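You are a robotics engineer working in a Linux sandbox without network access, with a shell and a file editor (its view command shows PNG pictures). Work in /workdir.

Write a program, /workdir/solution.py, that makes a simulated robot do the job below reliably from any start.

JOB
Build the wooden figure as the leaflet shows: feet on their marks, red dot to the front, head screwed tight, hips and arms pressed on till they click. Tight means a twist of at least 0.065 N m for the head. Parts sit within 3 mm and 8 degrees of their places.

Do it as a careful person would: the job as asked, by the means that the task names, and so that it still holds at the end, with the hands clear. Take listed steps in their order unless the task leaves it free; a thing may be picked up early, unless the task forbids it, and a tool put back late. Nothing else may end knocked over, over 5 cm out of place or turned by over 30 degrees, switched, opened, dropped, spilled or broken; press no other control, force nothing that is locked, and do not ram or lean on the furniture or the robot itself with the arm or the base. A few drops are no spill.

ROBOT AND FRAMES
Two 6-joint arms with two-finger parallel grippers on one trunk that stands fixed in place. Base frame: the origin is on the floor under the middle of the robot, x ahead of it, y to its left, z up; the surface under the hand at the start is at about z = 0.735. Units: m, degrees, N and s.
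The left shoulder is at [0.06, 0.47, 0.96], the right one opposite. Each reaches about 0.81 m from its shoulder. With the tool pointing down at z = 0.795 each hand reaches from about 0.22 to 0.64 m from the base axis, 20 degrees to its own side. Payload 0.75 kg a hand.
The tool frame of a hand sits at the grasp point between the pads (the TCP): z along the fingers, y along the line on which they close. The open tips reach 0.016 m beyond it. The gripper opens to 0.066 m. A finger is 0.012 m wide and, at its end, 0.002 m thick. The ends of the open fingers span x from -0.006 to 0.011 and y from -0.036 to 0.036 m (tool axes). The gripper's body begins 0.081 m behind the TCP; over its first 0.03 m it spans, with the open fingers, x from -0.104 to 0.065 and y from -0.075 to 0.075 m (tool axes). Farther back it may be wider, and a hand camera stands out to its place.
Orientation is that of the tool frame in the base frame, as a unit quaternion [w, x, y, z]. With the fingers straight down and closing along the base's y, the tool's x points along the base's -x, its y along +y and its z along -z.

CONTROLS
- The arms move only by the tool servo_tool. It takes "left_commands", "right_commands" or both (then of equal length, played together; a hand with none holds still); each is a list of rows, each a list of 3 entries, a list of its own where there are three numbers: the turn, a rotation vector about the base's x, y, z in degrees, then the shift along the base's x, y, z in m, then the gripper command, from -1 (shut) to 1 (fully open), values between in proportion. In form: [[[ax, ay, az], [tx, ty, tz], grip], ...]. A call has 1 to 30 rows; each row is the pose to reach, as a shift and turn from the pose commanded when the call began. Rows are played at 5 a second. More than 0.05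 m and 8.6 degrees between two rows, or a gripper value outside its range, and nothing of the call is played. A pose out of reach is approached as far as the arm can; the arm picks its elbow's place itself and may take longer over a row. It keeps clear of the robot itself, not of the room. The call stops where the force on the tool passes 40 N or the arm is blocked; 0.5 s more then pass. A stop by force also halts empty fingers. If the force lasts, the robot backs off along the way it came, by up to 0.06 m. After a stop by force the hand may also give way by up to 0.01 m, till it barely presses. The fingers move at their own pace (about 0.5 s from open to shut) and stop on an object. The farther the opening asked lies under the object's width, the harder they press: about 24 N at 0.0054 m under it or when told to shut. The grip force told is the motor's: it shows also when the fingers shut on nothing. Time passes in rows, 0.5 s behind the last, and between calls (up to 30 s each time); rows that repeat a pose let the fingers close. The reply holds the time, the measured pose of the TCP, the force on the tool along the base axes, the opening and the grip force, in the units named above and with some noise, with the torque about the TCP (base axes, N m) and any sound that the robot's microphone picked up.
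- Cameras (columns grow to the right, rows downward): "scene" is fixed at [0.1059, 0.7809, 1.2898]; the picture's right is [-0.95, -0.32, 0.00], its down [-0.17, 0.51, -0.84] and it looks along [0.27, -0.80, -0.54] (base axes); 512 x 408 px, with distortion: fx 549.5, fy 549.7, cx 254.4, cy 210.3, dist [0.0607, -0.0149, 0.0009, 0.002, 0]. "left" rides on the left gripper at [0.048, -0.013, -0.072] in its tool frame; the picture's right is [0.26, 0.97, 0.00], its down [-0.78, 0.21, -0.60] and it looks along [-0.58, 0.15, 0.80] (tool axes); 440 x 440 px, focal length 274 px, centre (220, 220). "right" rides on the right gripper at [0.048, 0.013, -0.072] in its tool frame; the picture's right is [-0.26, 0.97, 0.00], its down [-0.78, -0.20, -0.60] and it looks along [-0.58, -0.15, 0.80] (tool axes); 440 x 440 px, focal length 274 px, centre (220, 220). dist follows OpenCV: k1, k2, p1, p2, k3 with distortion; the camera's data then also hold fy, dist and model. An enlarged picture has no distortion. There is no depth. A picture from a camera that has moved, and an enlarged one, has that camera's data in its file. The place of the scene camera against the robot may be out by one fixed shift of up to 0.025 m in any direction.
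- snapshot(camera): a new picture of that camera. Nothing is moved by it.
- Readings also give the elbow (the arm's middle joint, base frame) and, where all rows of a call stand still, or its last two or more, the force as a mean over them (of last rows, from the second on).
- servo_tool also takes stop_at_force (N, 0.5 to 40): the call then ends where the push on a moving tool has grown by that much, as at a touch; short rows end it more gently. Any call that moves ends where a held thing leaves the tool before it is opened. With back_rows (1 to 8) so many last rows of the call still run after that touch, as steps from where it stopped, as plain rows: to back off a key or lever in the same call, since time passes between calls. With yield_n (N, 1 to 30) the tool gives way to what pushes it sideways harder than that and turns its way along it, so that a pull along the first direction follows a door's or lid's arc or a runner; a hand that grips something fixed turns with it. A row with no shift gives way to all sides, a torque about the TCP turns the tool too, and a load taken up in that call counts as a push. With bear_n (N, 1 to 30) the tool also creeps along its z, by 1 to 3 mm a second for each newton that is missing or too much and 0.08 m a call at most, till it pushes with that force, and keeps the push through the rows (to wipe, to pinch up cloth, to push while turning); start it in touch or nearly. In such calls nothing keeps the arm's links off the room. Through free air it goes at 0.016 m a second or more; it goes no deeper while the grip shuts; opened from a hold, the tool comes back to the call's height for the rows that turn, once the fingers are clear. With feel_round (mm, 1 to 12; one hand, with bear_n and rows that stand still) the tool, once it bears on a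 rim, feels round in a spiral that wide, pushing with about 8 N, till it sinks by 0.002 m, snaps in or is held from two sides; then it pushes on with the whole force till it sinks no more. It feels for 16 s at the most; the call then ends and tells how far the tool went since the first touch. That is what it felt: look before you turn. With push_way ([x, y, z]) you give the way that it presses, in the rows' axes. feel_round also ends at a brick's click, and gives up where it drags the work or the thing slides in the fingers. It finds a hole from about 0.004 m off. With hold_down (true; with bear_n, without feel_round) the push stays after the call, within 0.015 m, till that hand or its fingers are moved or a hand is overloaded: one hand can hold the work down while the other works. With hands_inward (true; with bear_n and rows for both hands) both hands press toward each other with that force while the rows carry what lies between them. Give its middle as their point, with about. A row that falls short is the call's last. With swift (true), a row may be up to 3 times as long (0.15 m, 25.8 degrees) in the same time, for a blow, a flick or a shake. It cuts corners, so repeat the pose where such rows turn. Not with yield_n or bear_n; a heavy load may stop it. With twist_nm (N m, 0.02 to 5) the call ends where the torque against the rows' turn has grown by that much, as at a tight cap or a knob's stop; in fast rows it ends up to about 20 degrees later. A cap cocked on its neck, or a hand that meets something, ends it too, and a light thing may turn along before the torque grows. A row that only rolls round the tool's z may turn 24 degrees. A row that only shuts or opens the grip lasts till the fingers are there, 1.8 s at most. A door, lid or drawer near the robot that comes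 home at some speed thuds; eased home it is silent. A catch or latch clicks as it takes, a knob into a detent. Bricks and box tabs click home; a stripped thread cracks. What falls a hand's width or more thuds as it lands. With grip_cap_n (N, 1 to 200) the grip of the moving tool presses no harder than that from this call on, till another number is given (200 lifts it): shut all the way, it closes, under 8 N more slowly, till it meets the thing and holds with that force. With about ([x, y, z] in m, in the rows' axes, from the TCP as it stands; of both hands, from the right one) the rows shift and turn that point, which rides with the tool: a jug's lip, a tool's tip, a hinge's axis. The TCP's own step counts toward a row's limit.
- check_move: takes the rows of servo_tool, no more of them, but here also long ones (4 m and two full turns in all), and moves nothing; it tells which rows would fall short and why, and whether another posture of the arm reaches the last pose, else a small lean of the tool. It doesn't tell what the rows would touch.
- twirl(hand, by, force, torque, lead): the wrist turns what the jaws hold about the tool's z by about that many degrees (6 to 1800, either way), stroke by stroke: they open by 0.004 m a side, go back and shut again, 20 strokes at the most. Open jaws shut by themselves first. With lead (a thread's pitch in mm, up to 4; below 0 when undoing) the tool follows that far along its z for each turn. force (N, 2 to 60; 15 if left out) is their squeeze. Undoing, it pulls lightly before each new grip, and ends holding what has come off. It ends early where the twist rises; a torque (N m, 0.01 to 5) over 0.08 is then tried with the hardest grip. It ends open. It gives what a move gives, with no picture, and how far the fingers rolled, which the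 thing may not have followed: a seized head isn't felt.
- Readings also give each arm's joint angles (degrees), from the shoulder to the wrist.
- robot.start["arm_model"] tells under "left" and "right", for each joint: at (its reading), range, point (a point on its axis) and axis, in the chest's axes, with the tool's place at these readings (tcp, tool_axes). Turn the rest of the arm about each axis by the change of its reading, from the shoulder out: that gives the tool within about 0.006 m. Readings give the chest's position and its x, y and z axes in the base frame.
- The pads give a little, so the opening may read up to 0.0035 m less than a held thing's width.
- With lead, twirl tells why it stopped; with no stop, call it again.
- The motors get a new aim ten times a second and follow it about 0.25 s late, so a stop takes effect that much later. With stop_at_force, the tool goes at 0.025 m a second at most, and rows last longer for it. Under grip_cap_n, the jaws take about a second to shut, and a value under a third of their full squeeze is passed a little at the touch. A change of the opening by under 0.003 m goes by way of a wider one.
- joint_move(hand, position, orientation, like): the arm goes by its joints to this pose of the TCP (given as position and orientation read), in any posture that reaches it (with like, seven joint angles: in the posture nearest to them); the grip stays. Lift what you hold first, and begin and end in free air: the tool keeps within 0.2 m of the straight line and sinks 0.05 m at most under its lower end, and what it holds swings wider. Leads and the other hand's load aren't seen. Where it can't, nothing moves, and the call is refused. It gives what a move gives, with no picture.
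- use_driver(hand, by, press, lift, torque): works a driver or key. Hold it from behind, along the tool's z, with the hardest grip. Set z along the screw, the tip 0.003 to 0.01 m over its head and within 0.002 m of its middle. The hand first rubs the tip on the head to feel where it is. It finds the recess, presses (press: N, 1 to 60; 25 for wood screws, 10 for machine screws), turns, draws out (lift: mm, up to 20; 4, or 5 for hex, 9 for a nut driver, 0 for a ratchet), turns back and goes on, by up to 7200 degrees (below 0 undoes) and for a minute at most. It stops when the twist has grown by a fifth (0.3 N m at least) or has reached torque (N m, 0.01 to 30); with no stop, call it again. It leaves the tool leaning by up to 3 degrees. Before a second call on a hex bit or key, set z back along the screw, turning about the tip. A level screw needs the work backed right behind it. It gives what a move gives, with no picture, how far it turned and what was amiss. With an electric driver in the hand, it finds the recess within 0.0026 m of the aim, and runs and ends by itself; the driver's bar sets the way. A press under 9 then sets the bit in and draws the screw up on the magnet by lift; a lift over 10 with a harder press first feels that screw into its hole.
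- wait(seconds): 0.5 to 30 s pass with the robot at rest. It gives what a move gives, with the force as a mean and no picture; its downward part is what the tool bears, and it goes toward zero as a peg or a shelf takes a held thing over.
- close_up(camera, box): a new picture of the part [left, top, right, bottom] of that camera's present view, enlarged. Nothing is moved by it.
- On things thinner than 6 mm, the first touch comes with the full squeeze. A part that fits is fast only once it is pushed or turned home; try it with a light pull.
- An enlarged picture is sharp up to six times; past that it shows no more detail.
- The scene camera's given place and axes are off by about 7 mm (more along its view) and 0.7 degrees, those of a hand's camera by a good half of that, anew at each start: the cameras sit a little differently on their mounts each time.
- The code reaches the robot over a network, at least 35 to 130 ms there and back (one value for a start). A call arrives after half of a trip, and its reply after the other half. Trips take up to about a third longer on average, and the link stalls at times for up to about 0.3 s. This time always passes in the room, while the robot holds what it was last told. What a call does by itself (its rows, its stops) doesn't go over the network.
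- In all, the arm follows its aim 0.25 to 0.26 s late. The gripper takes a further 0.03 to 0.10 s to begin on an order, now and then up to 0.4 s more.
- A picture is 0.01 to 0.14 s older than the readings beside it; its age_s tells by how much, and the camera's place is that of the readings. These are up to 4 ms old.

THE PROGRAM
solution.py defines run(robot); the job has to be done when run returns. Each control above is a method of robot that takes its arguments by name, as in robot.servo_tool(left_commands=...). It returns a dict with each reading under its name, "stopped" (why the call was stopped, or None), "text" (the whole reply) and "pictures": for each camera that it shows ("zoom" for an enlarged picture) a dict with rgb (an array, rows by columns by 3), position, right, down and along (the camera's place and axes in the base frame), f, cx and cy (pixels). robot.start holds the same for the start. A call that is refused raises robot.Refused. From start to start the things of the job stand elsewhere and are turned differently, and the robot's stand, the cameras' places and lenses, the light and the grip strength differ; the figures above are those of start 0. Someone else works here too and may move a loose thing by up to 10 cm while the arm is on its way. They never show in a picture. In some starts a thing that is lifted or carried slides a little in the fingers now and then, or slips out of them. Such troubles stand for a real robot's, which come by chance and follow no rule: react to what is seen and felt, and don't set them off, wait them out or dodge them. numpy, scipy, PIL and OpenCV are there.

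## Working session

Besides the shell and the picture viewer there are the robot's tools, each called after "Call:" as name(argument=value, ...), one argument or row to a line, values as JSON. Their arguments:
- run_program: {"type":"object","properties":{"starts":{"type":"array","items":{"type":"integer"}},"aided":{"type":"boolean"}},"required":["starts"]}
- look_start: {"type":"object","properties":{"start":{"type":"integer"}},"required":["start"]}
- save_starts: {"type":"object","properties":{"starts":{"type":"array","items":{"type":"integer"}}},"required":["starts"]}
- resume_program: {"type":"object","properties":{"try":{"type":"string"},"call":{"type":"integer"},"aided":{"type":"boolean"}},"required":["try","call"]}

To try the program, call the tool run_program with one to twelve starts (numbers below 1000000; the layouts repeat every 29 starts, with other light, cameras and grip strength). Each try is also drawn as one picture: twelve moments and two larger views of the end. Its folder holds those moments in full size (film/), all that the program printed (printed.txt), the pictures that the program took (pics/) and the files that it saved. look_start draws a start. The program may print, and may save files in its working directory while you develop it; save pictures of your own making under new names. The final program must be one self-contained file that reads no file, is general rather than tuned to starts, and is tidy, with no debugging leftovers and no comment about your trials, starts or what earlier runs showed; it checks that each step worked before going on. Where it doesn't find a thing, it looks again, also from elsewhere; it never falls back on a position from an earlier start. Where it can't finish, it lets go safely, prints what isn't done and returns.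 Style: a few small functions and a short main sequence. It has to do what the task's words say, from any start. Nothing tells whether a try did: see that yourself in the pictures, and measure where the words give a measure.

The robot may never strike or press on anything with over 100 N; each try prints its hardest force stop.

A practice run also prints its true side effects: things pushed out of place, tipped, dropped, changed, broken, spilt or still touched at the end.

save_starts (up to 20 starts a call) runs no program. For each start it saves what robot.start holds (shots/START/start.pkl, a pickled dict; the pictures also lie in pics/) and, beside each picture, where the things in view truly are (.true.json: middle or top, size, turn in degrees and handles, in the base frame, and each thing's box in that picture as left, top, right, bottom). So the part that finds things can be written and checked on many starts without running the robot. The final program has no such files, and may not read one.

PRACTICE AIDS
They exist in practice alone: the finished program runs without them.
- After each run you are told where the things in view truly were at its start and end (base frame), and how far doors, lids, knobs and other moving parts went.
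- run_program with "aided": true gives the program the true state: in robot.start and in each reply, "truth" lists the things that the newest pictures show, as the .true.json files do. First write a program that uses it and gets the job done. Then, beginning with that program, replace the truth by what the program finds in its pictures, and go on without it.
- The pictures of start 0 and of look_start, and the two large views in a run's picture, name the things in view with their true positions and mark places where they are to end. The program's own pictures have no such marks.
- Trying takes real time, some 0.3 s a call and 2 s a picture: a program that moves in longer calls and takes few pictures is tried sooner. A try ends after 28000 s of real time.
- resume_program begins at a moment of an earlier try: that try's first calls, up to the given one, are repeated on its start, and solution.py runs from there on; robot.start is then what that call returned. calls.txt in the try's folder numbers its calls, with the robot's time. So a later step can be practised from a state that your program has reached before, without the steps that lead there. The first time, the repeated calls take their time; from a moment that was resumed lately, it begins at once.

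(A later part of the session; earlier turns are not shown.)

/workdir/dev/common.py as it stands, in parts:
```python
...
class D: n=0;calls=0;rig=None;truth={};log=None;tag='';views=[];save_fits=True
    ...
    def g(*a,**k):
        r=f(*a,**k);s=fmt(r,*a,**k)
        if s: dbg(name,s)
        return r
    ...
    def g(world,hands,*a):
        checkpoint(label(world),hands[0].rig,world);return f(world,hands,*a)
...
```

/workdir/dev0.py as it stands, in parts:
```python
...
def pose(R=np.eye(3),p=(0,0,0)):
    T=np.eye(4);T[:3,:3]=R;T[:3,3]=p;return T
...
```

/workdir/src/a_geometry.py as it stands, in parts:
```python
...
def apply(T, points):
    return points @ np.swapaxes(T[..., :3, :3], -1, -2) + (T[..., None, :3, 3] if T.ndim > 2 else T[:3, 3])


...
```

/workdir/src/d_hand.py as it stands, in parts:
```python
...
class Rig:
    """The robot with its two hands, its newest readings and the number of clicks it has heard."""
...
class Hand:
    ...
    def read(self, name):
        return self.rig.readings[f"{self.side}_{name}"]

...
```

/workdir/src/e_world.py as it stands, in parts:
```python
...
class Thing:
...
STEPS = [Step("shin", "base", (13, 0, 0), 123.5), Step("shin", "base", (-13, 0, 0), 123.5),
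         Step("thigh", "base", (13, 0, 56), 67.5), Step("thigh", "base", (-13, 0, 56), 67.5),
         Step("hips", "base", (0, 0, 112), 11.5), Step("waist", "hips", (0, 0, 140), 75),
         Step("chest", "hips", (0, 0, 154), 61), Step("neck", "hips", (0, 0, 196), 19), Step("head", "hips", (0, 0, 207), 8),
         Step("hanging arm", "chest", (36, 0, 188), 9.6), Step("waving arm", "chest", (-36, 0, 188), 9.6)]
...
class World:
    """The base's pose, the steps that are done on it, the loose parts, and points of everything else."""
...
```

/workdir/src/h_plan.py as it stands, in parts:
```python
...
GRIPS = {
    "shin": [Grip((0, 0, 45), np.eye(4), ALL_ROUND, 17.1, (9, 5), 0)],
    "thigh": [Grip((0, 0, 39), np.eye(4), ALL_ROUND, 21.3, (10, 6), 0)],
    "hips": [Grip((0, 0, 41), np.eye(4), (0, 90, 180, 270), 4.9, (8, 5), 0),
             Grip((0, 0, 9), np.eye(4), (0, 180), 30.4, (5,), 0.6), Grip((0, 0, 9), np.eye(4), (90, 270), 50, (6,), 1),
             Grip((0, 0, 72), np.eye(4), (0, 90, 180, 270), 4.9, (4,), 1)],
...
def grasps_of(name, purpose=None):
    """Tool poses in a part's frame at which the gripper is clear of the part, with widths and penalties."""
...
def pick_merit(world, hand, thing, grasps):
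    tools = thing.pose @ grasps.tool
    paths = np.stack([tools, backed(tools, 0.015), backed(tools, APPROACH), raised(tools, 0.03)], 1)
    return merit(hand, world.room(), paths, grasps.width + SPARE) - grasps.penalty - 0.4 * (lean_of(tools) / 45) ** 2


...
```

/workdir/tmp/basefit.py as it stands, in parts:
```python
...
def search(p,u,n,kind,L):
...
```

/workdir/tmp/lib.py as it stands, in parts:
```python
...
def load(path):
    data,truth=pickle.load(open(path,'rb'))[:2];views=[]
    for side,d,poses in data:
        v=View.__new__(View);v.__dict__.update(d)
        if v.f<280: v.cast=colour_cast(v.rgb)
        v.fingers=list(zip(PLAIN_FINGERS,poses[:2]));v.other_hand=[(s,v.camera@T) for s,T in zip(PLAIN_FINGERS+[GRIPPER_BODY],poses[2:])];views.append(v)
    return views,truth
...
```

Call:
run_program(
  starts=[1,3,4,5,6,18,19,25],
  aided=true,
)

```text
start 1: the program ran to its end; ended at 2990 s after 1840 calls; force stops 0; side effects: none; picture: runs/022_start1/film.png
truly, at the start (base frame, m): figure base middle [0.361, 0.087, 0.807], turned -90.0 degrees; shin with foot middle [0.25, 0.01, 0.763], turned 39.0 degrees; thigh middle [0.498, 0.183, 0.744], turned -170.0 degrees; shin with foot middle [0.5, 0.044, 0.763], turned -58.0 degrees; thigh middle [0.244, 0.182, 0.763], turned 180.0 degrees; waist ball middle [0.515, -0.192, 0.742], turned 179.0 degrees; chest piece middle [0.463, -0.043, 0.768], turned 157.0 degrees; neck middle [0.465, 0.09, 0.74], turned -36.0 degrees; hips with spine middle [0.456, -0.18, 0.786], turned 180.0 degrees; head middle [0.424, -0.137, 0.764], turned -90.0 degrees; hanging arm middle [0.325, 0.236, 0.742], turned -158.0 degrees; waving arm middle [0.333, -0.082, 0.742], turned -96.0 degrees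; leg parts board middle [0.46, 0.266, 0.751], turned -99.0 degrees; trunk parts board middle [0.46, -0.087, 0.749], turned -90.0 degrees; leaflet middle [0.679, 0.087, 0.868], turned -86.0 degrees; yellow t-shirt middle [0.452, 0.469, 0.761], its own corners (two of the hem, then the upper outer ends) [[0.47, 0.461, 0.736], [0.436, 0.519, 0.736], [0.414, 0.556, 0.74], [0.519, 0.396, 0.736]], the middle of its top edge [0.452, 0.584, 0.736], 24% lying open
truly, at the end (base frame, m): figure base middle [0.359, 0.085, 0.807], turned -91.0 degrees; shin with foot middle [0.35, 0.098, 0.783], turned -90.0 degrees; thigh middle [0.358, 0.071, 0.839], turned -157.0 degrees; shin with foot middle [0.349, 0.072, 0.783], turned -91.0 degrees; thigh middle [0.359, 0.098, 0.839], turned -97.0 degrees; waist ball middle [0.359, 0.084, 0.902], turned 158.0 degrees; chest piece middle [0.359, 0.085, 0.93], turned -92.0 degrees; neck middle [0.359, 0.085, 0.957], turned -78.0 degrees; hips with spine middle [0.359, 0.085, 0.919], turned -91.0 degrees; head middle [0.359, 0.085, 0.979], turned -168.0 degrees; hanging arm middle [0.361, 0.133, 0.899], turned -94.0 degrees; waving arm middle [0.358, 0.014, 0.965], turned -90.0 degrees; yellow t-shirt middle [0.452, 0.469, 0.761], its own corners (two of the hem, then the upper outer ends) [[0.47, 0.461, 0.736], [0.436, 0.519, 0.736], [0.414, 0.556, 0.74], [0.519, 0.396, 0.736]], the middle of its top edge [0.452, 0.584, 0.736], 24% lying open; leg parts board middle [0.46, 0.266, 0.751], turned -99.0 degrees
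Setback: the waist does not slide down
Setback: there is no place to watch from
Setback: there is no place to watch from
Setback: there is no place to watch from
Setback: there is no place to watch from
Setback: there is no place to watch from
Setback: there is no place to watch from
Setback: there is no way to bring the hanging arm to the figure
Setback: there is no way to bring the hanging arm to the figure
Setback: there is no way to bring the hanging arm to the figure
Setback: there is no way to bring the hanging arm to the figure
Setback: there is no way to bring the hanging arm to the figure
Setback: there is no way to bring the hanging arm to the figure
The figure is built.

start 3: the program ran to its end; ended at 1339 s after 927 calls; force stops 0; side effects: none; picture: runs/022_start3/film.png
truly, at the start (base frame, m): figure base middle [0.34, 0.122, 0.807], turned -89.0 degrees; shin with foot middle [0.346, 0.269, 0.775], turned -68.0 degrees; thigh middle [0.486, 0.194, 0.763], turned 43.0 degrees; shin with foot middle [0.42, 0.196, 0.743], turned -79.0 degrees; thigh middle [0.235, 0.144, 0.763], turned -87.0 degrees; waist ball middle [0.528, 0.01, 0.742], turned 128.0 degrees; chest piece middle [0.47, -0.104, 0.768], turned -19.0 degrees; hips with spine middle [0.456, 0.121, 0.786], turned -88.0 degrees; head middle [0.4, -0.103, 0.764], turned -86.0 degrees; hanging arm middle [0.263, 0.311, 0.742], turned -157.0 degrees; waving arm middle [0.258, -0.045, 0.742], turned -121.0 degrees; trunk parts board middle [0.433, -0.051, 0.749], turned -86.0 degrees; leg parts board middle [0.406, 0.298, 0.751], turned -80.0 degrees; yellow t-shirt middle [0.402, 0.519, 0.761], its own corners (two of the hem, then the upper outer ends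) [[0.42, 0.511, 0.736], [0.386, 0.57, 0.736], [0.364, 0.606, 0.74], [0.468, 0.446, 0.736]], the middle of its top edge [0.402, 0.634, 0.736], 24% lying open; leaflet middle [0.642, 0.109, 0.868], turned -90.0 degrees
truly, at the end (base frame, m): figure base middle [0.301, 0.075, 0.807], turned -89.0 degrees; shin with foot middle [0.291, 0.087, 0.783], turned -86.0 degrees; thigh middle [0.3, 0.088, 0.839], turned 74.0 degrees; shin with foot middle [0.293, 0.061, 0.783], turned -89.0 degrees; thigh middle [0.301, 0.061, 0.839], turned 106.0 degrees; waist ball middle [0.3, 0.075, 0.902], turned 63.0 degrees; chest piece middle [0.3, 0.075, 0.93], turned -90.0 degrees; neck middle [0.3, 0.075, 0.957], turned 61.0 degrees; hips with spine middle [0.301, 0.075, 0.919], turned -89.0 degrees; head middle [0.4, -0.103, 0.764], turned -86.0 degrees; hanging arm middle [0.263, 0.311, 0.742], turned -157.0 degrees; waving arm middle [0.258, -0.045, 0.742], turned -121.0 degrees; leg parts board middle [0.406, 0.298, 0.751], turned -80.0 degrees; yellow t-shirt middle [0.402, 0.519, 0.761], its own corners (two of the hem, then the upper outer ends) [[0.42, 0.511, 0.736], [0.386, 0.57, 0.736], [0.364, 0.606, 0.74], [0.468, 0.446, 0.736]], the middle of its top edge [0.402, 0.634, 0.736], 24% lying open
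Setback: there is no way to bring the neck to the figure
Setback: the neck does not sit in its place
Setback: the neck is not where it was
Setback: the neck is not where it was
Setback: the neck is not where it was
Setback: the neck is not where it was
Setback: the neck is not where it was
Setback: the neck is not where it was
Not done: neck, head, hanging arm, waving arm

start 4: the program ran to its end; ended at 1411 s after 939 calls; force stops 0; side effects: none; picture: runs/022_start4/film.png
truly, at the start (base frame, m): figure base middle [0.501, 0.085, 0.807], turned 88.0 degrees; shin with foot middle [0.569, 0.266, 0.743], turned 9.0 degrees; thigh middle [0.509, 0.337, 0.763], turned -115.0 degrees; shin with foot middle [0.292, 0.138, 0.763], turned 152.0 degrees; thigh middle [0.402, 0.047, 0.763], turned 162.0 degrees; waist ball middle [0.4, 0.129, 0.742], turned -10.0 degrees; chest piece middle [0.337, 0.051, 0.756], turned 81.0 degrees; neck middle [0.347, -0.161, 0.74], turned -40.0 degrees; hips with spine middle [0.511, -0.124, 0.798], turned -87.0 degrees; head middle [0.419, -0.127, 0.764], turned -170.0 degrees; hanging arm middle [0.308, 0.27, 0.742], turned -173.0 degrees; waving arm middle [0.323, -0.078, 0.742], turned -132.0 degrees; leg parts board middle [0.45, 0.231, 0.751], turned -88.0 degrees; yellow t-shirt middle [0.452, 0.469, 0.761], its own corners (two of the hem, then the upper outer ends) [[0.47, 0.461, 0.736], [0.436, 0.519, 0.736], [0.414, 0.556, 0.74], [0.519, 0.396, 0.736]], the middle of its top edge [0.452, 0.584, 0.736], 24% lying open; trunk parts board middle [0.469, -0.084, 0.749], turned -87.0 degrees; leaflet middle [0.689, 0.047, 0.868], turned -89.0 degrees
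truly, at the end (base frame, m): figure base middle [0.464, 0.106, 0.812], turned -15.0 degrees; shin with foot middle [0.569, 0.266, 0.743], turned 9.0 degrees; thigh middle [0.509, 0.337, 0.763], turned -115.0 degrees; shin with foot middle [0.292, 0.138, 0.763], turned 152.0 degrees; thigh middle [0.402, 0.047, 0.763], turned 162.0 degrees; waist ball middle [0.397, 0.129, 0.742], turned -10.0 degrees; chest piece middle [0.291, -0.07, 0.748], turned 125.0 degrees; neck middle [0.347, -0.161, 0.74], turned -40.0 degrees; hips with spine middle [0.511, -0.124, 0.798], turned -87.0 degrees; head middle [0.419, -0.127, 0.764], turned -170.0 degrees; hanging arm middle [0.308, 0.27, 0.742], turned -173.0 degrees; waving arm middle [0.333, -0.094, 0.742], turned -139.0 degrees; yellow t-shirt middle [0.452, 0.469, 0.761], its own corners (two of the hem, then the upper outer ends) [[0.47, 0.461, 0.736], [0.436, 0.519, 0.736], [0.414, 0.556, 0.74], [0.519, 0.396, 0.736]], the middle of its top edge [0.452, 0.584, 0.736], 24% lying open; leg parts board middle [0.45, 0.231, 0.751], turned -88.0 degrees
Setback: the right hand was stopped: stopped in row 14 (right hand): the held thing left the tool; the commanded pose is now the measured one
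Setback: the left hand was stopped: stopped in row 9 (left hand): the held thing left the tool; the commanded pose is now the measured one
Setback: the base is not where it was
Setback: the base is not where it was
Setback: the base is not where it was
Setback: the base is not where it was
Setback: the base is not where it was
Setback: the base is not where it was
Not done: shin, shin, thigh, thigh, hips, waist, chest, neck, head, hanging arm, waving arm

start 5: the program ran to its end; ended at 3147 s after 1843 calls; force stops 2, the hardest at 40 N; side effects: none; picture: runs/022_start5/film.png
truly, at the start (base frame, m): figure base middle [0.328, 0.137, 0.807], turned -87.0 degrees; shin with foot middle [0.53, 0.336, 0.763], turned -84.0 degrees; thigh middle [0.422, 0.366, 0.763], turned -146.0 degrees; shin with foot middle [0.284, 0.373, 0.763], turned -139.0 degrees; thigh middle [0.211, 0.162, 0.763], turned 65.0 degrees; waist ball middle [0.496, 0.126, 0.742], turned -118.0 degrees; chest piece middle [0.517, 0.029, 0.748], turned -90.0 degrees; neck middle [0.451, -0.139, 0.74], turned -98.0 degrees; hips with spine middle [0.512, -0.084, 0.791], turned -4.0 degrees; head middle [0.374, -0.087, 0.764], turned -90.0 degrees; hanging arm middle [0.27, 0.279, 0.742], turned -164.0 degrees; waving arm middle [0.275, -0.066, 0.742], turned -139.0 degrees; leg parts board middle [0.41, 0.285, 0.751], turned -90.0 degrees; yellow t-shirt middle [0.402, 0.519, 0.761], its own corners (two of the hem, then the upper outer ends) [[0.42, 0.511, 0.736], [0.386, 0.57, 0.736], [0.364, 0.606, 0.74], [0.468, 0.446, 0.736]], the middle of its top edge [0.402, 0.634, 0.736], 24% lying open; trunk parts board middle [0.41, -0.037, 0.749], turned -90.0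 degrees; leaflet middle [0.643, 0.095, 0.868], turned -89.0 degrees
truly, at the end (base frame, m): figure base middle [0.303, 0.096, 0.807], turned -89.0 degrees; shin with foot middle [0.294, 0.108, 0.783], turned -88.0 degrees; thigh middle [0.302, 0.108, 0.839], turned -126.0 degrees; shin with foot middle [0.294, 0.083, 0.783], turned -88.0 degrees; thigh middle [0.303, 0.083, 0.839], turned -38.0 degrees; waist ball middle [0.303, 0.096, 0.902], turned -171.0 degrees; chest piece middle [0.303, 0.096, 0.93], turned -81.0 degrees; neck middle [0.302, 0.096, 0.957], turned 173.0 degrees; hips with spine middle [0.303, 0.096, 0.919], turned 92.0 degrees; head middle [0.303, 0.096, 0.979], turned -87.0 degrees; hanging arm middle [0.26, 0.308, 0.742], turned 54.0 degrees; waving arm middle [0.275, -0.066, 0.742], turned -139.0 degrees; leg parts board middle [0.41, 0.285, 0.751], turned -90.0 degrees; yellow t-shirt middle [0.402, 0.519, 0.761], its own corners (two of the hem, then the upper outer ends) [[0.42, 0.511, 0.736], [0.386, 0.57, 0.736], [0.364, 0.606, 0.74], [0.468, 0.446, 0.736]], the middle of its top edge [0.402, 0.634, 0.736], 24% lying open
Setback: the waist is not where it was
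Setback: there is no way to bring the hanging arm to the figure
Setback: there is no way to bring the hanging arm to the figure
Setback: there is no way to bring the hanging arm to the figure
Setback: there is no way to bring the hanging arm to the figure
Setback: there is no way to bring the hanging arm to the figure
Setback: the fingers did not get hold of the hanging arm
Setback: the fingers did not get hold of the hanging arm
Setback: the left hand did not get to its place
Setback: the left hand did not get to its place
Not done: hanging arm, waving arm

start 6: the program ran to its end; ended at 2384 s after 1517 calls; force stops 0; side effects: none; picture: runs/022_start6/film.png
truly, at the start (base frame, m): figure base middle [0.385, 0.085, 0.807], turned -90.0 degrees; shin with foot middle [0.266, 0.081, 0.763], turned 19.0 degrees; thigh middle [0.513, 0.043, 0.763], turned -20.0 degrees; shin with foot middle [0.406, 0.163, 0.754], turned -2.0 degrees; thigh middle [0.242, 0.144, 0.763], turned -151.0 degrees; waist ball middle [0.48, -0.135, 0.754], turned -100.0 degrees; chest piece middle [0.527, 0.108, 0.756], turned -162.0 degrees; neck middle [0.569, -0.066, 0.74], turned -91.0 degrees; hips with spine middle [0.304, -0.17, 0.786], turned 166.0 degrees; head middle [0.369, -0.155, 0.752], turned 9.0 degrees; hanging arm middle [0.319, 0.24, 0.742], turned 175.0 degrees; waving arm middle [0.323, -0.077, 0.742], turned -140.0 degrees; trunk parts board middle [0.468, -0.088, 0.749], turned -93.0 degrees; leg parts board middle [0.46, 0.261, 0.751], turned -87.0 degrees; yellow t-shirt middle [0.452, 0.469, 0.761], its own corners (two of the hem, then the upper outer ends) [[0.47, 0.461, 0.736], [0.436, 0.52, 0.736], [0.414, 0.556, 0.74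], [0.518, 0.396, 0.736]], the middle of its top edge [0.452, 0.584, 0.736], 24% lying open; leaflet middle [0.689, 0.045, 0.868], turned -90.0 degrees
truly, at the end (base frame, m): figure base middle [0.331, 0.044, 0.807], turned -78.0 degrees; shin with foot middle [0.319, 0.055, 0.783], turned -77.0 degrees; thigh middle [0.333, 0.032, 0.839], turned -66.0 degrees; shin with foot middle [0.34, 0.038, 0.783], turned 134.0 degrees; thigh middle [0.328, 0.057, 0.839], turned 52.0 degrees; waist ball middle [0.331, 0.045, 0.902], turned 44.0 degrees; chest piece middle [0.331, 0.045, 0.93], turned -78.0 degrees; neck middle [0.331, 0.045, 0.957], turned -107.0 degrees; hips with spine middle [0.331, 0.044, 0.919], turned -78.0 degrees; head middle [0.331, 0.044, 0.979], turned 136.0 degrees; hanging arm middle [0.291, 0.272, 0.742], turned -15.0 degrees; waving arm middle [0.323, -0.077, 0.742], turned -140.0 degrees; yellow t-shirt middle [0.452, 0.469, 0.761], its own corners (two of the hem, then the upper outer ends) [[0.47, 0.461, 0.736], [0.436, 0.52, 0.736], [0.414, 0.556, 0.74], [0.518, 0.396, 0.736]], the middle of its top edge [0.452, 0.584, 0.736], 24% lying open; leg parts board middle [0.46, 0.261, 0.751], turned -87.0 degrees
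Setback: the fingers did not get hold of the shin
Setback: there is no way to bring the hanging arm to the figure
Setback: there is no way to bring the hanging arm to the figure
Setback: there is no way to bring the hanging arm to the figure
Setback: there is no way to bring the hanging arm to the figure
Setback: there is no way to bring the hanging arm to the figure
Setback: there is no way to bring the hanging arm to the figure
Setback: there is no way to bring the hanging arm to the figure
Setback: there is no way to bring the hanging arm to the figure
Not done: hanging arm, waving arm

start 18: the program ran to its end; ended at 3270 s after 1899 calls; force stops 2, the hardest at 40 N; side effects: none; picture: runs/022_start18/film.png
truly, at the start (base frame, m): figure base middle [0.469, 0.085, 0.807], turned -169.0 degrees; shin with foot middle [0.262, 0.084, 0.763], turned -131.0 degrees; thigh middle [0.416, 0.303, 0.763], turned -119.0 degrees; shin with foot middle [0.541, 0.284, 0.763], turned -56.0 degrees; thigh middle [0.474, 0.201, 0.775], turned -112.0 degrees; waist ball middle [0.265, 0.032, 0.742], turned 130.0 degrees; chest piece middle [0.483, -0.044, 0.768], turned -9.0 degrees; neck middle [0.354, 0.112, 0.74], turned -148.0 degrees; hips with spine middle [0.586, -0.116, 0.781], turned 73.0 degrees; head middle [0.441, -0.102, 0.764], turned 28.0 degrees; hanging arm middle [0.304, 0.205, 0.742], turned 171.0 degrees; waving arm middle [0.291, -0.096, 0.742], turned -117.0 degrees; leg parts board middle [0.452, 0.227, 0.751], turned -92.0 degrees; yellow t-shirt middle [0.452, 0.469, 0.761], its own corners (two of the hem, then the upper outer ends) [[0.47, 0.461, 0.736], [0.436, 0.52, 0.736], [0.414, 0.556, 0.74], [0.518,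 0.396, 0.736]], the middle of its top edge [0.452, 0.584, 0.736], 24% lying open; trunk parts board middle [0.46, -0.087, 0.749], turned -90.0 degrees; leaflet middle [0.679, 0.021, 0.868], turned -90.0 degrees
truly, at the end (base frame, m): figure base middle [0.354, 0.061, 0.807], turned -91.0 degrees; shin with foot middle [0.345, 0.049, 0.783], turned -93.0 degrees; thigh middle [0.354, 0.048, 0.839], turned 80.0 degrees; shin with foot middle [0.345, 0.074, 0.783], turned -89.0 degrees; thigh middle [0.354, 0.074, 0.839], turned 104.0 degrees; waist ball middle [0.354, 0.061, 0.902], turned 75.0 degrees; chest piece middle [0.354, 0.061, 0.93], turned -91.0 degrees; neck middle [0.354, 0.061, 0.957], turned 106.0 degrees; hips with spine middle [0.354, 0.061, 0.919], turned -91.0 degrees; head middle [0.354, 0.061, 0.979], turned 107.0 degrees; hanging arm middle [0.306, 0.299, 0.742], turned 157.0 degrees; waving arm middle [0.291, -0.096, 0.742], turned -117.0 degrees; yellow t-shirt middle [0.452, 0.469, 0.761], its own corners (two of the hem, then the upper outer ends) [[0.47, 0.461, 0.736], [0.436, 0.52, 0.736], [0.414, 0.556, 0.74], [0.518, 0.396, 0.736]], the middle of its top edge [0.452, 0.584, 0.736], 24% lying open; leg parts board middle [0.452, 0.227, 0.751], turned -92.0 degrees
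Setback: the hips is not where it was
Setback: there is no way to bring the hanging arm to the figure
Setback: there is no way to bring the hanging arm to the figure
Setback: there is no way to bring the hanging arm to the figure
Setback: there is no way to bring the hanging arm to the figure
Setback: there is no way to bring the hanging arm to the figure
Setback: there is no way to bring the hanging arm to the figure
Setback: there is no way to bring the hanging arm to the figure
Setback: there is no way to bring the hanging arm to the figure
Not done: hanging arm, waving arm

start 19: the program ran to its end; ended at 1330 s after 880 calls; force stops 0; side effects: none; picture: runs/022_start19/film.png
truly, at the start (base frame, m): figure base middle [0.385, -0.015, 0.807], turned -90.0 degrees; shin with foot middle [0.45, 0.06, 0.743], turned 52.0 degrees; thigh middle [0.265, -0.014, 0.763], turned 70.0 degrees; shin with foot middle [0.38, 0.07, 0.743], turned 41.0 degrees; thigh middle [0.384, 0.239, 0.763], turned 176.0 degrees; waist ball middle [0.506, -0.151, 0.754], turned 173.0 degrees; chest piece middle [0.512, 0.025, 0.756], turned -103.0 degrees; neck middle [0.43, -0.293, 0.74], turned -61.0 degrees; hips with spine middle [0.555, -0.051, 0.786], turned -172.0 degrees; head middle [0.435, -0.236, 0.764], turned -86.0 degrees; hanging arm middle [0.299, 0.14, 0.742], turned -155.0 degrees; waving arm middle [0.309, -0.206, 0.742], turned -122.0 degrees; trunk parts board middle [0.467, -0.184, 0.749], turned -86.0 degrees; leg parts board middle [0.458, 0.154, 0.751], turned -84.0 degrees
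truly, at the end (base frame, m): figure base middle [0.343, -0.051, 0.807], turned -87.0 degrees; shin with foot middle [0.336, -0.065, 0.783], turned -85.0 degrees; thigh middle [0.344, -0.064, 0.839], turned -68.0 degrees; shin with foot middle [0.334, -0.038, 0.783], turned -88.0 degrees; thigh middle [0.343, -0.038, 0.839], turned 29.0 degrees; waist ball middle [0.344, -0.052, 0.902], turned 73.0 degrees; chest piece middle [0.343, -0.051, 0.93], turned -87.0 degrees; neck middle [0.344, -0.052, 0.957], turned -132.0 degrees; hips with spine middle [0.343, -0.051, 0.919], turned -87.0 degrees; head middle [0.435, -0.236, 0.764], turned -86.0 degrees; hanging arm middle [0.299, 0.14, 0.742], turned -155.0 degrees; waving arm middle [0.309, -0.206, 0.742], turned -122.0 degrees; yellow t-shirt middle [0.452, 0.369, 0.761], its own corners (two of the hem, then the upper outer ends) [[0.47, 0.361, 0.736], [0.436, 0.419, 0.736], [0.414, 0.456, 0.74], [0.519, 0.296, 0.736]], the middle of its top edge [0.452, 0.484, 0.736], 24% lying open; trunk parts board middle [0.467, -0.184, 0.749], turned -86.0 degrees; leg parts board middle [0.458, 0.154, 0.751], turned -84.0 degrees
Setback: the neck does not sit in its place
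Setback: the neck is not where it was
Setback: the neck is not where it was
Setback: the neck is not where it was
Setback: the neck is not where it was
Setback: the neck is not where it was
Setback: the neck is not where it was
Setback: the neck is not where it was
Not done: neck, head, hanging arm, waving arm

start 25: the program ran to its end; ended at 1770 s after 1041 calls; force stops 0; side effects: none; picture: runs/022_start25/film.png
truly, at the start (base frame, m): figure base middle [0.361, 0.029, 0.807], turned -1.0 degrees; shin with foot middle [0.481, 0.095, 0.763], turned -84.0 degrees; thigh middle [0.551, 0.209, 0.763], turned -17.0 degrees; shin with foot middle [0.47, 0.047, 0.763], turned 27.0 degrees; thigh middle [0.47, 0.153, 0.775], turned 60.0 degrees; waist ball middle [0.237, -0.017, 0.742], turned -94.0 degrees; chest piece middle [0.525, -0.07, 0.768], turned -36.0 degrees; neck middle [0.554, -0.215, 0.74], turned -178.0 degrees; hips with spine middle [0.359, -0.22, 0.786], turned 133.0 degrees; head middle [0.434, -0.143, 0.764], turned 46.0 degrees; hanging arm middle [0.314, 0.199, 0.742], turned -151.0 degrees; waving arm middle [0.302, -0.108, 0.742], turned -113.0 degrees; leg parts board middle [0.453, 0.195, 0.751], turned -85.0 degrees; trunk parts board middle [0.46, -0.137, 0.749], turned -90.0 degrees; leaflet middle [0.7, -0.005, 0.868], turned -90.0 degrees; yellow t-shirt middle [0.452, 0.419, 0.761], its own corners (two of the hem, then the upper outer ends) [[0.47, 0.411, 0.736], [0.436, 0.469, 0.736], [0.414, 0.506, 0.74], [0.519, 0.346, 0.736]], the middle of its top edge [0.452, 0.534, 0.736], 24% lying open
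truly, at the end (base frame, m): figure base middle [0.333, 0.051, 0.807], turned -91.0 degrees; shin with foot middle [0.325, 0.065, 0.783], turned -89.0 degrees; thigh middle [0.332, 0.039, 0.839], turned 161.0 degrees; shin with foot middle [0.324, 0.039, 0.783], turned -93.0 degrees; thigh middle [0.333, 0.065, 0.839], turned -7.0 degrees; waist ball middle [0.333, 0.052, 0.902], turned -42.0 degrees; chest piece middle [0.474, -0.008, 0.748], turned 81.0 degrees; neck middle [0.554, -0.215, 0.74], turned -178.0 degrees; hips with spine middle [0.333, 0.051, 0.919], turned 89.0 degrees; head middle [0.434, -0.143, 0.764], turned 46.0 degrees; hanging arm middle [0.314, 0.199, 0.742], turned -151.0 degrees; waving arm middle [0.302, -0.108, 0.742], turned -113.0 degrees; yellow t-shirt middle [0.452, 0.419, 0.761], its own corners (two of the hem, then the upper outer ends) [[0.47, 0.411, 0.736], [0.436, 0.469, 0.736], [0.414, 0.506, 0.74], [0.519, 0.346, 0.736]], the middle of its top edge [0.452, 0.534, 0.736], 24% lying open; leg parts board middle [0.453, 0.195, 0.751], turned -85.0 degrees; trunk parts board middle [0.46, -0.137, 0.749], turned -90.0 degrees
Setback: the hips does not sit in its place
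Setback: the left hand was stopped: stopped in row 14 (left hand): the held thing left the tool; the commanded pose is now the measured one
Setback: there is no way to bring the chest to the figure
Setback: there is no way to bring the chest to the figure
Setback: there is no way to bring the chest to the figure
Setback: there is no way to bring the chest to the figure
Setback: there is no way to bring the chest to the figure
Setback: there is no way to bring the chest to the figure
Setback: there is no way to bring the chest to the figure
Not done: chest, neck, head, hanging arm, waving arm
```

```bash
cd /workdir; cat > tmp/lg.py <<'E'
import sys,re
d,a,b=sys.argv[1],int(sys.argv[2]),int(sys.argv[3]);pat=sys.argv[4] if len(sys.argv)>4 else '.';w=int(sys.argv[5]) if len(sys.argv)>5 else 200
for l in open(f'/workdir/runs/{d}/log.txt'):
    m=re.match(r'\[(\d+) (\d+)s cpu\d+\] (.*)',l)
    if not m: continue
    if a<=int(m[1])<=b and re.search(pat,m[3]): print(m[1],re.sub(r'\s+',' ',m[3].replace("'build', ",'').replace('the commanded pose is now the measured one',''))[:w])
E
for s in 1 3 4 5 6 18 19 25; do echo "== $s"; python3 tmp/lg.py 022_start$s 0 9999 'TROUBLE|EXC|adopt.*odd \[.+\]|best_of hanging' 150 | head -14; done
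```

```text
== 1
477 TROUBLE the waist does not slide down ['keep_trying', 'carry_out', 'lower'] TRUE base[0.361, 0.085] y-91.0 shi(12,9,28 y1 t1) thi(-13,-0,85 y-65 t1) s
537 TROUBLE there is no place to watch from ['carry_out', 'watch', 'observer_post'] TRUE base[0.361, 0.084] y-91.0 shi(12,9,28 y1 t0) thi(-14,1,84 y-65 t0
583 adopt spots 4 missing [] odd ['waist 0 vs hips with spine 0']
597 TROUBLE there is no place to watch from ['carry_out', 'watch', 'observer_post'] TRUE base[0.361, 0.084] y-91.0 shi(12,9,28 y1 t0) thi(-14,1,84 y-65 t0
658 TROUBLE there is no place to watch from ['carry_out', 'watch', 'observer_post'] TRUE base[0.361, 0.084] y-91.0 shi(12,9,28 y1 t0) thi(-14,1,84 y-65 t0
714 TROUBLE there is no place to watch from ['carry_out', 'watch', 'observer_post'] TRUE base[0.361, 0.084] y-91.0 shi(12,9,28 y1 t0) thi(-14,1,84 y-65 t0
774 TROUBLE there is no place to watch from ['carry_out', 'watch', 'observer_post'] TRUE base[0.361, 0.084] y-91.0 shi(12,9,28 y1 t0) thi(-14,1,84 y-65 t0
834 TROUBLE there is no place to watch from ['carry_out', 'watch', 'observer_post'] TRUE base[0.361, 0.084] y-91.0 shi(12,9,28 y1 t0) thi(-14,1,84 y-65 t0
1106 best_of hanging arm left score 2.51 at [0.33 0.24 0.74] lean -15->-15 goal [0.28 0.18 0.74]
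1131 best_of hanging arm left score 2.51 at [0.29 0.22 0.74] lean -15->-15 goal [0.29 0.26 0.74]
1153 best_of hanging arm left score 2.51 at [0.31 0.3 0.74] lean -15->-15 goal [0.29 0.26 0.74]
1168 best_of hanging arm left score 2.51 at [0.31 0.3 0.74] lean -15->-15 goal [0.29 0.26 0.74]
1186 TROUBLE there is no way to bring the hanging arm to the figure ['keep_trying', 'carry_out', 'fetch'] TRUE base[0.359, 0.085] y-91.0 shi(13,9,28 y1 t0)
1288 best_of hanging arm left score 2.51 at [0.32 0.3 0.74] lean -15->-15 goal [0.29 0.29 0.74]
== 3
157 adopt spots 13 missing [] odd ['waist 0 vs waist ball 180', 'neck 180 vs neck 0']
487 TROUBLE there is no way to bring the neck to the figure ['keep_trying', 'carry_out', 'fetch'] TRUE base[0.301, 0.075] y-89.0 shi(12,10,28 y3 t0) thi(1
604 TROUBLE the neck does not sit in its place ['keep_trying', 'carry_out', 'check'] TRUE base[0.301, 0.075] y-89.0 shi(12,10,28 y3 t0) thi(13,1,84 y163 t
653 adopt spots 0 missing [] odd ['neck 0 vs hips with spine 0']
659 TROUBLE the neck is not where it was ['carry_out', 'fetch', 'pick'] TRUE base[0.301, 0.075] y-89.0 shi(12,10,28 y3 t0) thi(13,1,84 y163 t0) shi(-14,8,
706 adopt spots 1 missing [] odd ['neck 0 vs hips with spine 0']
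713 TROUBLE the neck is not where it was ['carry_out', 'fetch', 'pick'] TRUE base[0.301, 0.075] y-89.0 shi(12,10,28 y3 t0) thi(13,1,84 y163 t0) shi(-14,8,
762 adopt spots 1 missing [] odd ['neck 0 vs hips with spine 0']
767 TROUBLE the neck is not where it was ['carry_out', 'fetch', 'pick'] TRUE base[0.301, 0.075] y-89.0 shi(12,10,28 y3 t0) thi(13,1,84 y163 t0) shi(-14,8,
814 adopt spots 2 missing [] odd ['neck 0 vs hips with spine 0']
819 TROUBLE the neck is not where it was ['carry_out', 'fetch', 'pick'] TRUE base[0.301, 0.075] y-89.0 shi(12,10,28 y3 t0) thi(13,1,84 y163 t0) shi(-14,8,
867 adopt spots 0 missing [] odd ['neck 0 vs hips with spine 0']
874 TROUBLE the neck is not where it was ['carry_out', 'fetch', 'pick'] TRUE base[0.301, 0.075] y-89.0 shi(12,10,28 y3 t0) thi(13,1,84 y163 t0) shi(-14,8,
922 adopt spots 0 missing [] odd ['neck 0 vs hips with spine 0']
== 4
162 TROUBLE the right hand was stopped: stopped in row 14 (right hand): the held thing left the tool; ['shift_base', 'move_over', 'set_down', 'travel', 'p
367 adopt spots 3 missing [] odd ['waving arm 60 vs chest piece 81']
382 TROUBLE the left hand was stopped: stopped in row 9 (left hand): the held thing left the tool; ['shift_base', 'move_over', 'set_down', 'travel', 'play
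471 adopt spots 3 missing [] odd ['waving arm 60 vs chest piece 81']
476 TROUBLE the base is not where it was ['shift_base', 'move_over', 'pick'] TRUE base[0.464, 0.106] y-15.0 
578 adopt spots 6 missing [] odd ['waving arm 60 vs chest piece 81']
583 TROUBLE the base is not where it was ['shift_base', 'move_over', 'pick'] TRUE base[0.464, 0.106] y-15.0 
666 adopt spots 3 missing [] odd ['waving arm 60 vs chest piece 81']
671 TROUBLE the base is not where it was ['shift_base', 'move_over', 'pick'] TRUE base[0.464, 0.106] y-15.0 
753 adopt spots 3 missing [] odd ['waving arm 60 vs chest piece 81']
758 TROUBLE the base is not where it was ['shift_base', 'move_over', 'pick'] TRUE base[0.464, 0.106] y-15.0 
845 adopt spots 4 missing [] odd ['waving arm 60 vs chest piece 81']
850 TROUBLE the base is not where it was ['shift_base', 'move_over', 'pick'] TRUE base[0.464, 0.106] y-15.0 
933 adopt spots 3 missing [] odd ['waving arm 60 vs chest piece 81']
== 5
453 TROUBLE the waist is not where it was ['carry_out', 'fetch', 'pick'] TRUE base[0.304, 0.102] y-89.0 shi(12,8,28 y2 t0) thi(12,-0,84 y-35 t0) shi(-14,8
806 best_of hanging arm left score 2.51 at [0.27 0.28 0.74] lean -15->-15 goal [0.42 0.12 0.74]
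828 best_of hanging arm left score 2.51 at [0.44 0.16 0.74] lean -15->-15 goal [0.47 0.09 0.74]
847 best_of hanging arm left score 2.51 at [0.45 0.13 0.74] lean -15->-15 goal [0.47 0.12 0.74]
867 best_of hanging arm left score 2.51 at [0.45 0.16 0.74] lean -15->-15 goal [0.47 0.12 0.74]
888 TROUBLE there is no way to bring the hanging arm to the figure ['keep_trying', 'carry_out', 'fetch'] TRUE base[0.303, 0.096] y-89.0 shi(12,9,28 y1 t0)
956 best_of hanging arm left score 2.51 at [0.45 0.17 0.74] lean -15->-15 goal [0.22 0.33 0.74]
976 best_of hanging arm left score 2.51 at [0.25 0.36 0.74] lean -15->-15 goal [0.26 0.24 0.74]
995 best_of hanging arm left score 2.51 at [0.26 0.28 0.74] lean -15->-15 goal [0.44 0.21 0.74]
1017 best_of hanging arm left score 2.51 at [0.44 0.16 0.74] lean -15->-15 goal [0.24 0.28 0.74]
1039 TROUBLE there is no way to bring the hanging arm to the figure ['keep_trying', 'carry_out', 'fetch'] TRUE base[0.303, 0.096] y-89.0 shi(12,9,28 y1 t0)
1112 best_of hanging arm left score 2.51 at [0.26 0.32 0.74] lean -15->-15 goal [0.25 0.19 0.74]
1130 best_of hanging arm left score 2.51 at [0.26 0.23 0.74] lean -15->-15 goal [0.22 0.27 0.74]
1151 best_of hanging arm left score 2.51 at [0.26 0.28 0.74] lean -15->-15 goal [0.47 0.12 0.74]
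== 6
234 TROUBLE the fingers did not get hold of the shin ['carry_out', 'fetch', 'move_over', 'pick'] TRUE base[0.348, 0.063] y-90.0 shi(13,8,28 y2 t0)
301 adopt spots 1 missing [] odd ['shin 111 vs shin with foot 87']
802 best_of hanging arm left score 2.51 at [0.32 0.24 0.74] lean -15->-15 goal [0.3 0.32 0.74]
823 best_of hanging arm left score 2.51 at [0.3 0.27 0.74] lean -15->-15 goal [0.31 0.23 0.74]
841 best_of hanging arm left score 2.51 at [0.31 0.28 0.74] lean -15->-15 goal [0.31 0.23 0.74]
860 best_of hanging arm left score 2.51 at [0.31 0.28 0.74] lean -15->-15 goal [0.31 0.23 0.74]
879 TROUBLE there is no way to bring the hanging arm to the figure ['keep_trying', 'carry_out', 'fetch'] TRUE base[0.349, 0.06] y-89.0 shi(13,9,28 y1 t0) 
971 best_of hanging arm left score 2.51 at [0.31 0.28 0.74] lean -15->-15 goal [0.26 0.21 0.74]
991 best_of hanging arm left score 2.51 at [0.31 0.2 0.74] lean -15->-15 goal [0.26 0.28 0.74]
1011 best_of hanging arm left score 2.51 at [0.31 0.28 0.74] lean -15->-15 goal [0.26 0.28 0.74]
1032 best_of hanging arm left score 2.51 at [0.31 0.28 0.74] lean -15->-15 goal [0.31 0.32 0.74]
1051 TROUBLE there is no way to bring the hanging arm to the figure ['keep_trying', 'carry_out', 'fetch'] TRUE base[0.331, 0.044] y-78.0 shi(13,9,28 y1 t0)
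1135 TROUBLE there is no way to bring the hanging arm to the figure ['keep_trying', 'carry_out', 'fetch'] TRUE base[0.331, 0.044] y-78.0 shi(13,9,28 y1 t0)
1220 TROUBLE there is no way to bring the hanging arm to the figure ['keep_trying', 'carry_out', 'fetch'] TRUE base[0.331, 0.044] y-78.0 shi(13,9,28 y1 t0)
== 18
397 TROUBLE the hips is not where it was ['carry_out', 'fetch', 'pick'] TRUE base[0.353, 0.062] y-90.0 shi(-13,9,28 y-2 t0) thi(-13,1,84 y171 t0) shi(12,9
772 best_of hanging arm left score 2.51 at [0.31 0.2 0.74] lean -15->-15 goal [0.28 0.2 0.74]
794 best_of hanging arm left score 2.51 at [0.3 0.25 0.74] lean -15->-15 goal [0.26 0.3 0.74]
812 best_of hanging arm left score 2.51 at [0.3 0.28 0.74] lean -15->-15 goal [0.26 0.3 0.74]
831 best_of hanging arm left score 2.51 at [0.3 0.28 0.74] lean -15->-15 goal [0.33 0.16 0.74]
854 TROUBLE there is no way to bring the hanging arm to the figure ['keep_trying', 'carry_out', 'fetch'] TRUE base[0.354, 0.061] y-91.0 shi(-12,9,28 y-2 t
946 best_of hanging arm left score 2.51 at [0.31 0.21 0.74] lean -15->-15 goal [0.29 0.31 0.74]
967 best_of hanging arm left score 2.51 at [0.3 0.27 0.74] lean -15->-15 goal [0.26 0.28 0.74]
983 best_of hanging arm left score 2.51 at [0.3 0.27 0.74] lean -15->-15 goal [0.26 0.28 0.74]
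999 best_of hanging arm left score 2.51 at [0.3 0.27 0.74] lean -15->-15 goal [0.29 0.28 0.74]
1018 TROUBLE there is no way to bring the hanging arm to the figure ['keep_trying', 'carry_out', 'fetch'] TRUE base[0.354, 0.061] y-91.0 shi(-12,9,28 y-2 t
1080 best_of hanging arm left score 2.51 at [0.29 0.23 0.74] lean -15->-15 goal [0.27 0.25 0.74]
1101 best_of hanging arm left score 2.51 at [0.3 0.29 0.74] lean -15->-15 goal [0.28 0.29 0.74]
1117 best_of hanging arm left score 2.51 at [0.3 0.25 0.74] lean -15->-15 goal [0.29 0.24 0.74]
== 19
542 TROUBLE the neck does not sit in its place ['keep_trying', 'carry_out', 'check'] TRUE base[0.343, -0.051] y-87.0 shi(-14,8,28 y2 t0) thi(-13,-0,84 y19
588 adopt spots 0 missing [] odd ['neck 0 vs waist ball 0']
591 TROUBLE the neck is not where it was ['carry_out', 'fetch', 'pick'] TRUE base[0.343, -0.051] y-87.0 shi(-14,8,28 y2 t0) thi(-13,-0,84 y19 t0) shi(13,8
634 adopt spots 3 missing [] odd ['neck 0 vs waist ball 0']
637 TROUBLE the neck is not where it was ['carry_out', 'fetch', 'pick'] TRUE base[0.343, -0.051] y-87.0 shi(-14,8,28 y2 t0) thi(-13,-0,84 y19 t0) shi(13,8
682 adopt spots 3 missing [] odd ['neck 0 vs waist ball 0']
685 TROUBLE the neck is not where it was ['carry_out', 'fetch', 'pick'] TRUE base[0.343, -0.051] y-87.0 shi(-14,8,28 y2 t0) thi(-13,-0,84 y19 t0) shi(13,8
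729 adopt spots 0 missing [] odd ['neck 0 vs waist ball 0']
733 TROUBLE the neck is not where it was ['carry_out', 'fetch', 'pick'] TRUE base[0.343, -0.051] y-87.0 shi(-14,8,28 y2 t0) thi(-13,-0,84 y19 t0) shi(13,8
776 adopt spots 1 missing [] odd ['neck 0 vs waist ball 0']
780 TROUBLE the neck is not where it was ['carry_out', 'fetch', 'pick'] TRUE base[0.343, -0.051] y-87.0 shi(-14,8,28 y2 t0) thi(-13,-0,84 y19 t0) shi(13,8
824 adopt spots 0 missing [] odd ['neck 0 vs waist ball 0']
829 TROUBLE the neck is not where it was ['carry_out', 'fetch', 'pick'] TRUE base[0.343, -0.051] y-87.0 shi(-14,8,28 y2 t0) thi(-13,-0,84 y19 t0) shi(13,8
873 adopt spots 0 missing [] odd ['neck 0 vs waist ball 0']
== 25
408 TROUBLE the hips does not sit in its place ['keep_trying', 'carry_out', 'check'] TRUE base[0.334, 0.049] y-90.0 shi(13,9,28 y1 t0) thi(-13,1,84 y-109 
570 TROUBLE the left hand was stopped: stopped in row 14 (left hand): the held thing left the tool; ['carry_out', 'approach', 'travel', 'play'] TRUE base[
635 TROUBLE there is no way to bring the chest to the figure ['keep_trying', 'carry_out', 'fetch'] TRUE base[0.333, 0.051] y-91.0 shi(14,8,28 y2 t0) thi(-
713 TROUBLE there is no way to bring the chest to the figure ['keep_trying', 'carry_out', 'fetch'] TRUE base[0.333, 0.051] y-91.0 shi(14,8,28 y2 t0) thi(-
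779 TROUBLE there is no way to bring the chest to the figure ['keep_trying', 'carry_out', 'fetch'] TRUE base[0.333, 0.051] y-91.0 shi(14,8,28 y2 t0) thi(-
838 TROUBLE there is no way to bring the chest to the figure ['keep_trying', 'carry_out', 'fetch'] TRUE base[0.333, 0.051] y-91.0 shi(14,8,28 y2 t0) thi(-
916 TROUBLE there is no way to bring the chest to the figure ['keep_trying', 'carry_out', 'fetch'] TRUE base[0.333, 0.051] y-91.0 shi(14,8,28 y2 t0) thi(-
975 TROUBLE there is no way to bring the chest to the figure ['keep_trying', 'carry_out', 'fetch'] TRUE base[0.333, 0.051] y-91.0 shi(14,8,28 y2 t0) thi(-
1040 TROUBLE there is no way to bring the chest to the figure ['keep_trying', 'carry_out', 'fetch'] TRUE base[0.333, 0.051] y-91.0 shi(14,8,28 y2 t0) thi(-
```

```bash
cd /workdir; cat > tmp/ck.py <<'E'
exec(open('/workdir/tmp/lib.py').read())
class FakeR:
    Refused=Exception
    def __init__(s,start): s.start=start
def ck(run,call):
    path=glob.glob(f'/workdir/runs/{run}/ck_{call:04d}_*.pkl')[0] if isinstance(call,int) else sorted(glob.glob(f'/workdir/runs/{run}/ck_*_{call}.pkl'))[0]
    st=pickle.load(open(path,'rb'));rig=Rig(FakeR(st['readings']));w=World();w.__dict__.update(st['world']);w.done=STEPS[:st['ndone']]
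    w.loose=[Thing(d['name'],d['pose']) for d in st['things']]
    for h,d,k in zip(rig.hands,st['hands'],st['held']): h.__dict__.update(d);h.held=None if k is None else w.loose[k]
    return rig,w,st['readings'].get('truth')
def part(w,name): return [t for t in w.loose if t.name==name][0]
E
cat > tmp/a.py <<'E'
exec(open('/workdir/tmp/ck.py').read())
for run in('021_start7','022_start1','022_start5'):
    rig,w,T=ck(run,'step9')
    for n in('hanging arm','waving arm'):
        t=part(w,n);print(run,n,t.pose[2]*[1,1,1,1000],[round(apply(t.pose,np.array(g.place)/1000)[2]*1000-735,1) for g in GRIPS[n][::2]],[round(apply(t.pose,l.points)[:,2].min()*1000-735,1) for l in t.shape],[x['foot_top_z'] for x in T if x['name']==n])
        G=grasps_of(n);p=pick_merit(w,rig.hands[n[0]=='w'],t,G);print([(round(pen,2),int(((G.penalty==pen)&(p>-9)).sum())) for pen in np.unique(G.penalty)])
E
python3 tmp/a.py; python3 tmp/lg.py 022_start6 880 1051 . 190 | grep -v find_base | head -70
```

```text
021_start7 hanging arm [ -0.08   1.     0.01 744.01] [np.float64(7.1), np.float64(7.7), np.float64(6.5)] [np.float64(0.2), np.float64(0.9), np.float64(0.6), np.float64(0.3), np.float64(1.4), np.float64(2.2)] [[0.731, 0.754]]
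[(np.float64(0.0), 9), (np.float64(1.0), 20), (np.float64(1.3), 4)]
021_start7 waving arm [  0.06   1.     0.02 743.61] [np.float64(7.7), np.float64(6.8), np.float64(5.9)] [np.float64(-0.2), np.float64(0.6), np.float64(-0.1), np.float64(-0.2), np.float64(0.7), np.float64(1.7)] [[0.73, 0.754]]
[(np.float64(0.0), 8), (np.float64(1.0), 12), (np.float64(1.3), 1)]
022_start1 hanging arm [ -0.17   0.98  -0.02 743.66] [np.float64(6.2), np.float64(6.8), np.float64(5.9)] [np.float64(0.0), np.float64(0.0), np.float64(0.0), np.float64(0.4), np.float64(0.6), np.float64(2.1)] [[0.731, 0.754]]
[(np.float64(0.0), 0), (np.float64(1.0), 0), (np.float64(1.3), 3)]
022_start1 waving arm [  0.06   1.     0.03 743.78] [np.float64(7.8), np.float64(6.9), np.float64(6.0)] [np.float64(0.0), np.float64(0.8), np.float64(0.0), np.float64(0.0), np.float64(0.7), np.float64(1.9)] [[0.73, 0.754]]
[(np.float64(0.0), 19), (np.float64(1.0), 17), (np.float64(1.3), 1)]
022_start5 hanging arm [ -0.17   0.98  -0.02 743.66] [np.float64(6.2), np.float64(6.8), np.float64(5.9)] [np.float64(0.0), np.float64(0.0), np.float64(0.0), np.float64(0.4), np.float64(0.6), np.float64(2.1)] [[0.731, 0.754]]
[(np.float64(0.0), 0), (np.float64(1.0), 0), (np.float64(1.3), 1)]
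022_start5 waving arm [  0.06   1.     0.03 743.78] [np.float64(7.8), np.float64(6.9), np.float64(6.0)] [np.float64(0.0), np.float64(0.8), np.float64(0.0), np.float64(0.0), np.float64(0.7), np.float64(1.9)] [[0.73, 0.754]]
[(np.float64(0.0), 6), (np.float64(1.0), 6), (np.float64(1.3), 0)]
900 CHECKPOINT survey 900
971 adopt spots 4 missing [] odd []
971 CHECKPOINT step9 971
971 best_of none of 0
971 best_of none of 0
971 best_of hanging arm left score 2.51 at [0.31 0.28 0.74] lean -15->-15 goal [0.26 0.21 0.74]
977 refind hanging arm 0.68 [-0.02 -0.01 -0.03 0.36 -0.59 0.07]
979 refind hanging arm 0.68 [-0.05 -0. -0.05 0.09 -0. 0.07]
985 pick hanging arm width 10.5/13.8 hold err [ 0.07 -0.04 0.28 0.69 0. -0.78]
991 set_down at [0.26 0.21 0.74] miss
991 best_of none of 0
991 best_of none of 0
991 best_of hanging arm left score 2.51 at [0.31 0.2 0.74] lean -15->-15 goal [0.26 0.28 0.74]
994 refind hanging arm 0.59 [ 0.02 0.11 -19.86 6.8 8.86 0.03]
997 refind hanging arm 0.65 [-0. 0.01 -0.62 0.45 0.02 0.06]
1004 pick hanging arm width 10.5/13.8 hold err [ 0.03 0.5 -0.32 1.74 0. -0.39]
1011 set_down at [0.26 0.28 0.74] miss
1011 best_of none of 0
1011 best_of none of 0
1011 best_of hanging arm left score 2.51 at [0.31 0.28 0.74] lean -15->-15 goal [0.26 0.28 0.74]
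1016 refind hanging arm 0.55 [ 0.01 0.1 -19.4 7.85 4.06 0.1 ]
1019 refind hanging arm 0.7 [ 0. 0.02 -0.7 0.6 -0.15 0.1 ]
1026 pick hanging arm width 10.5/13.8 hold err [-0.17 0.39 0.14 2.01 0. -0.01]
1032 set_down at [0.26 0.28 0.74] miss
1032 best_of none of 0
1032 best_of none of 0
1032 best_of hanging arm left score 2.51 at [0.31 0.28 0.74] lean -15->-15 goal [0.31 0.32 0.74]
1036 refind hanging arm 0.56 [ 0.02 0.13 -19.6 5.67 6.36 0.04]
1039 refind hanging arm 0.71 [ 0.01 0.02 -0.91 0.53 0.1 0.04]
1044 pick hanging arm width 10.5/13.8 hold err [ 0.03 0.32 -0.21 0.79 0. -0.69]
1051 set_down at [0.31 0.32 0.74] miss
1051 TROUBLE there is no way to bring the hanging arm to the figure ['keep_trying', 'carry_out', 'fetch'] TRUE base[0.331, 0.044] y-78.0 shi(13,9,28 y1 t0) thi(-12,1,84 y12 t0) shi(-8,-8,28 y-148
1051 CHECKPOINT clear 1051
```

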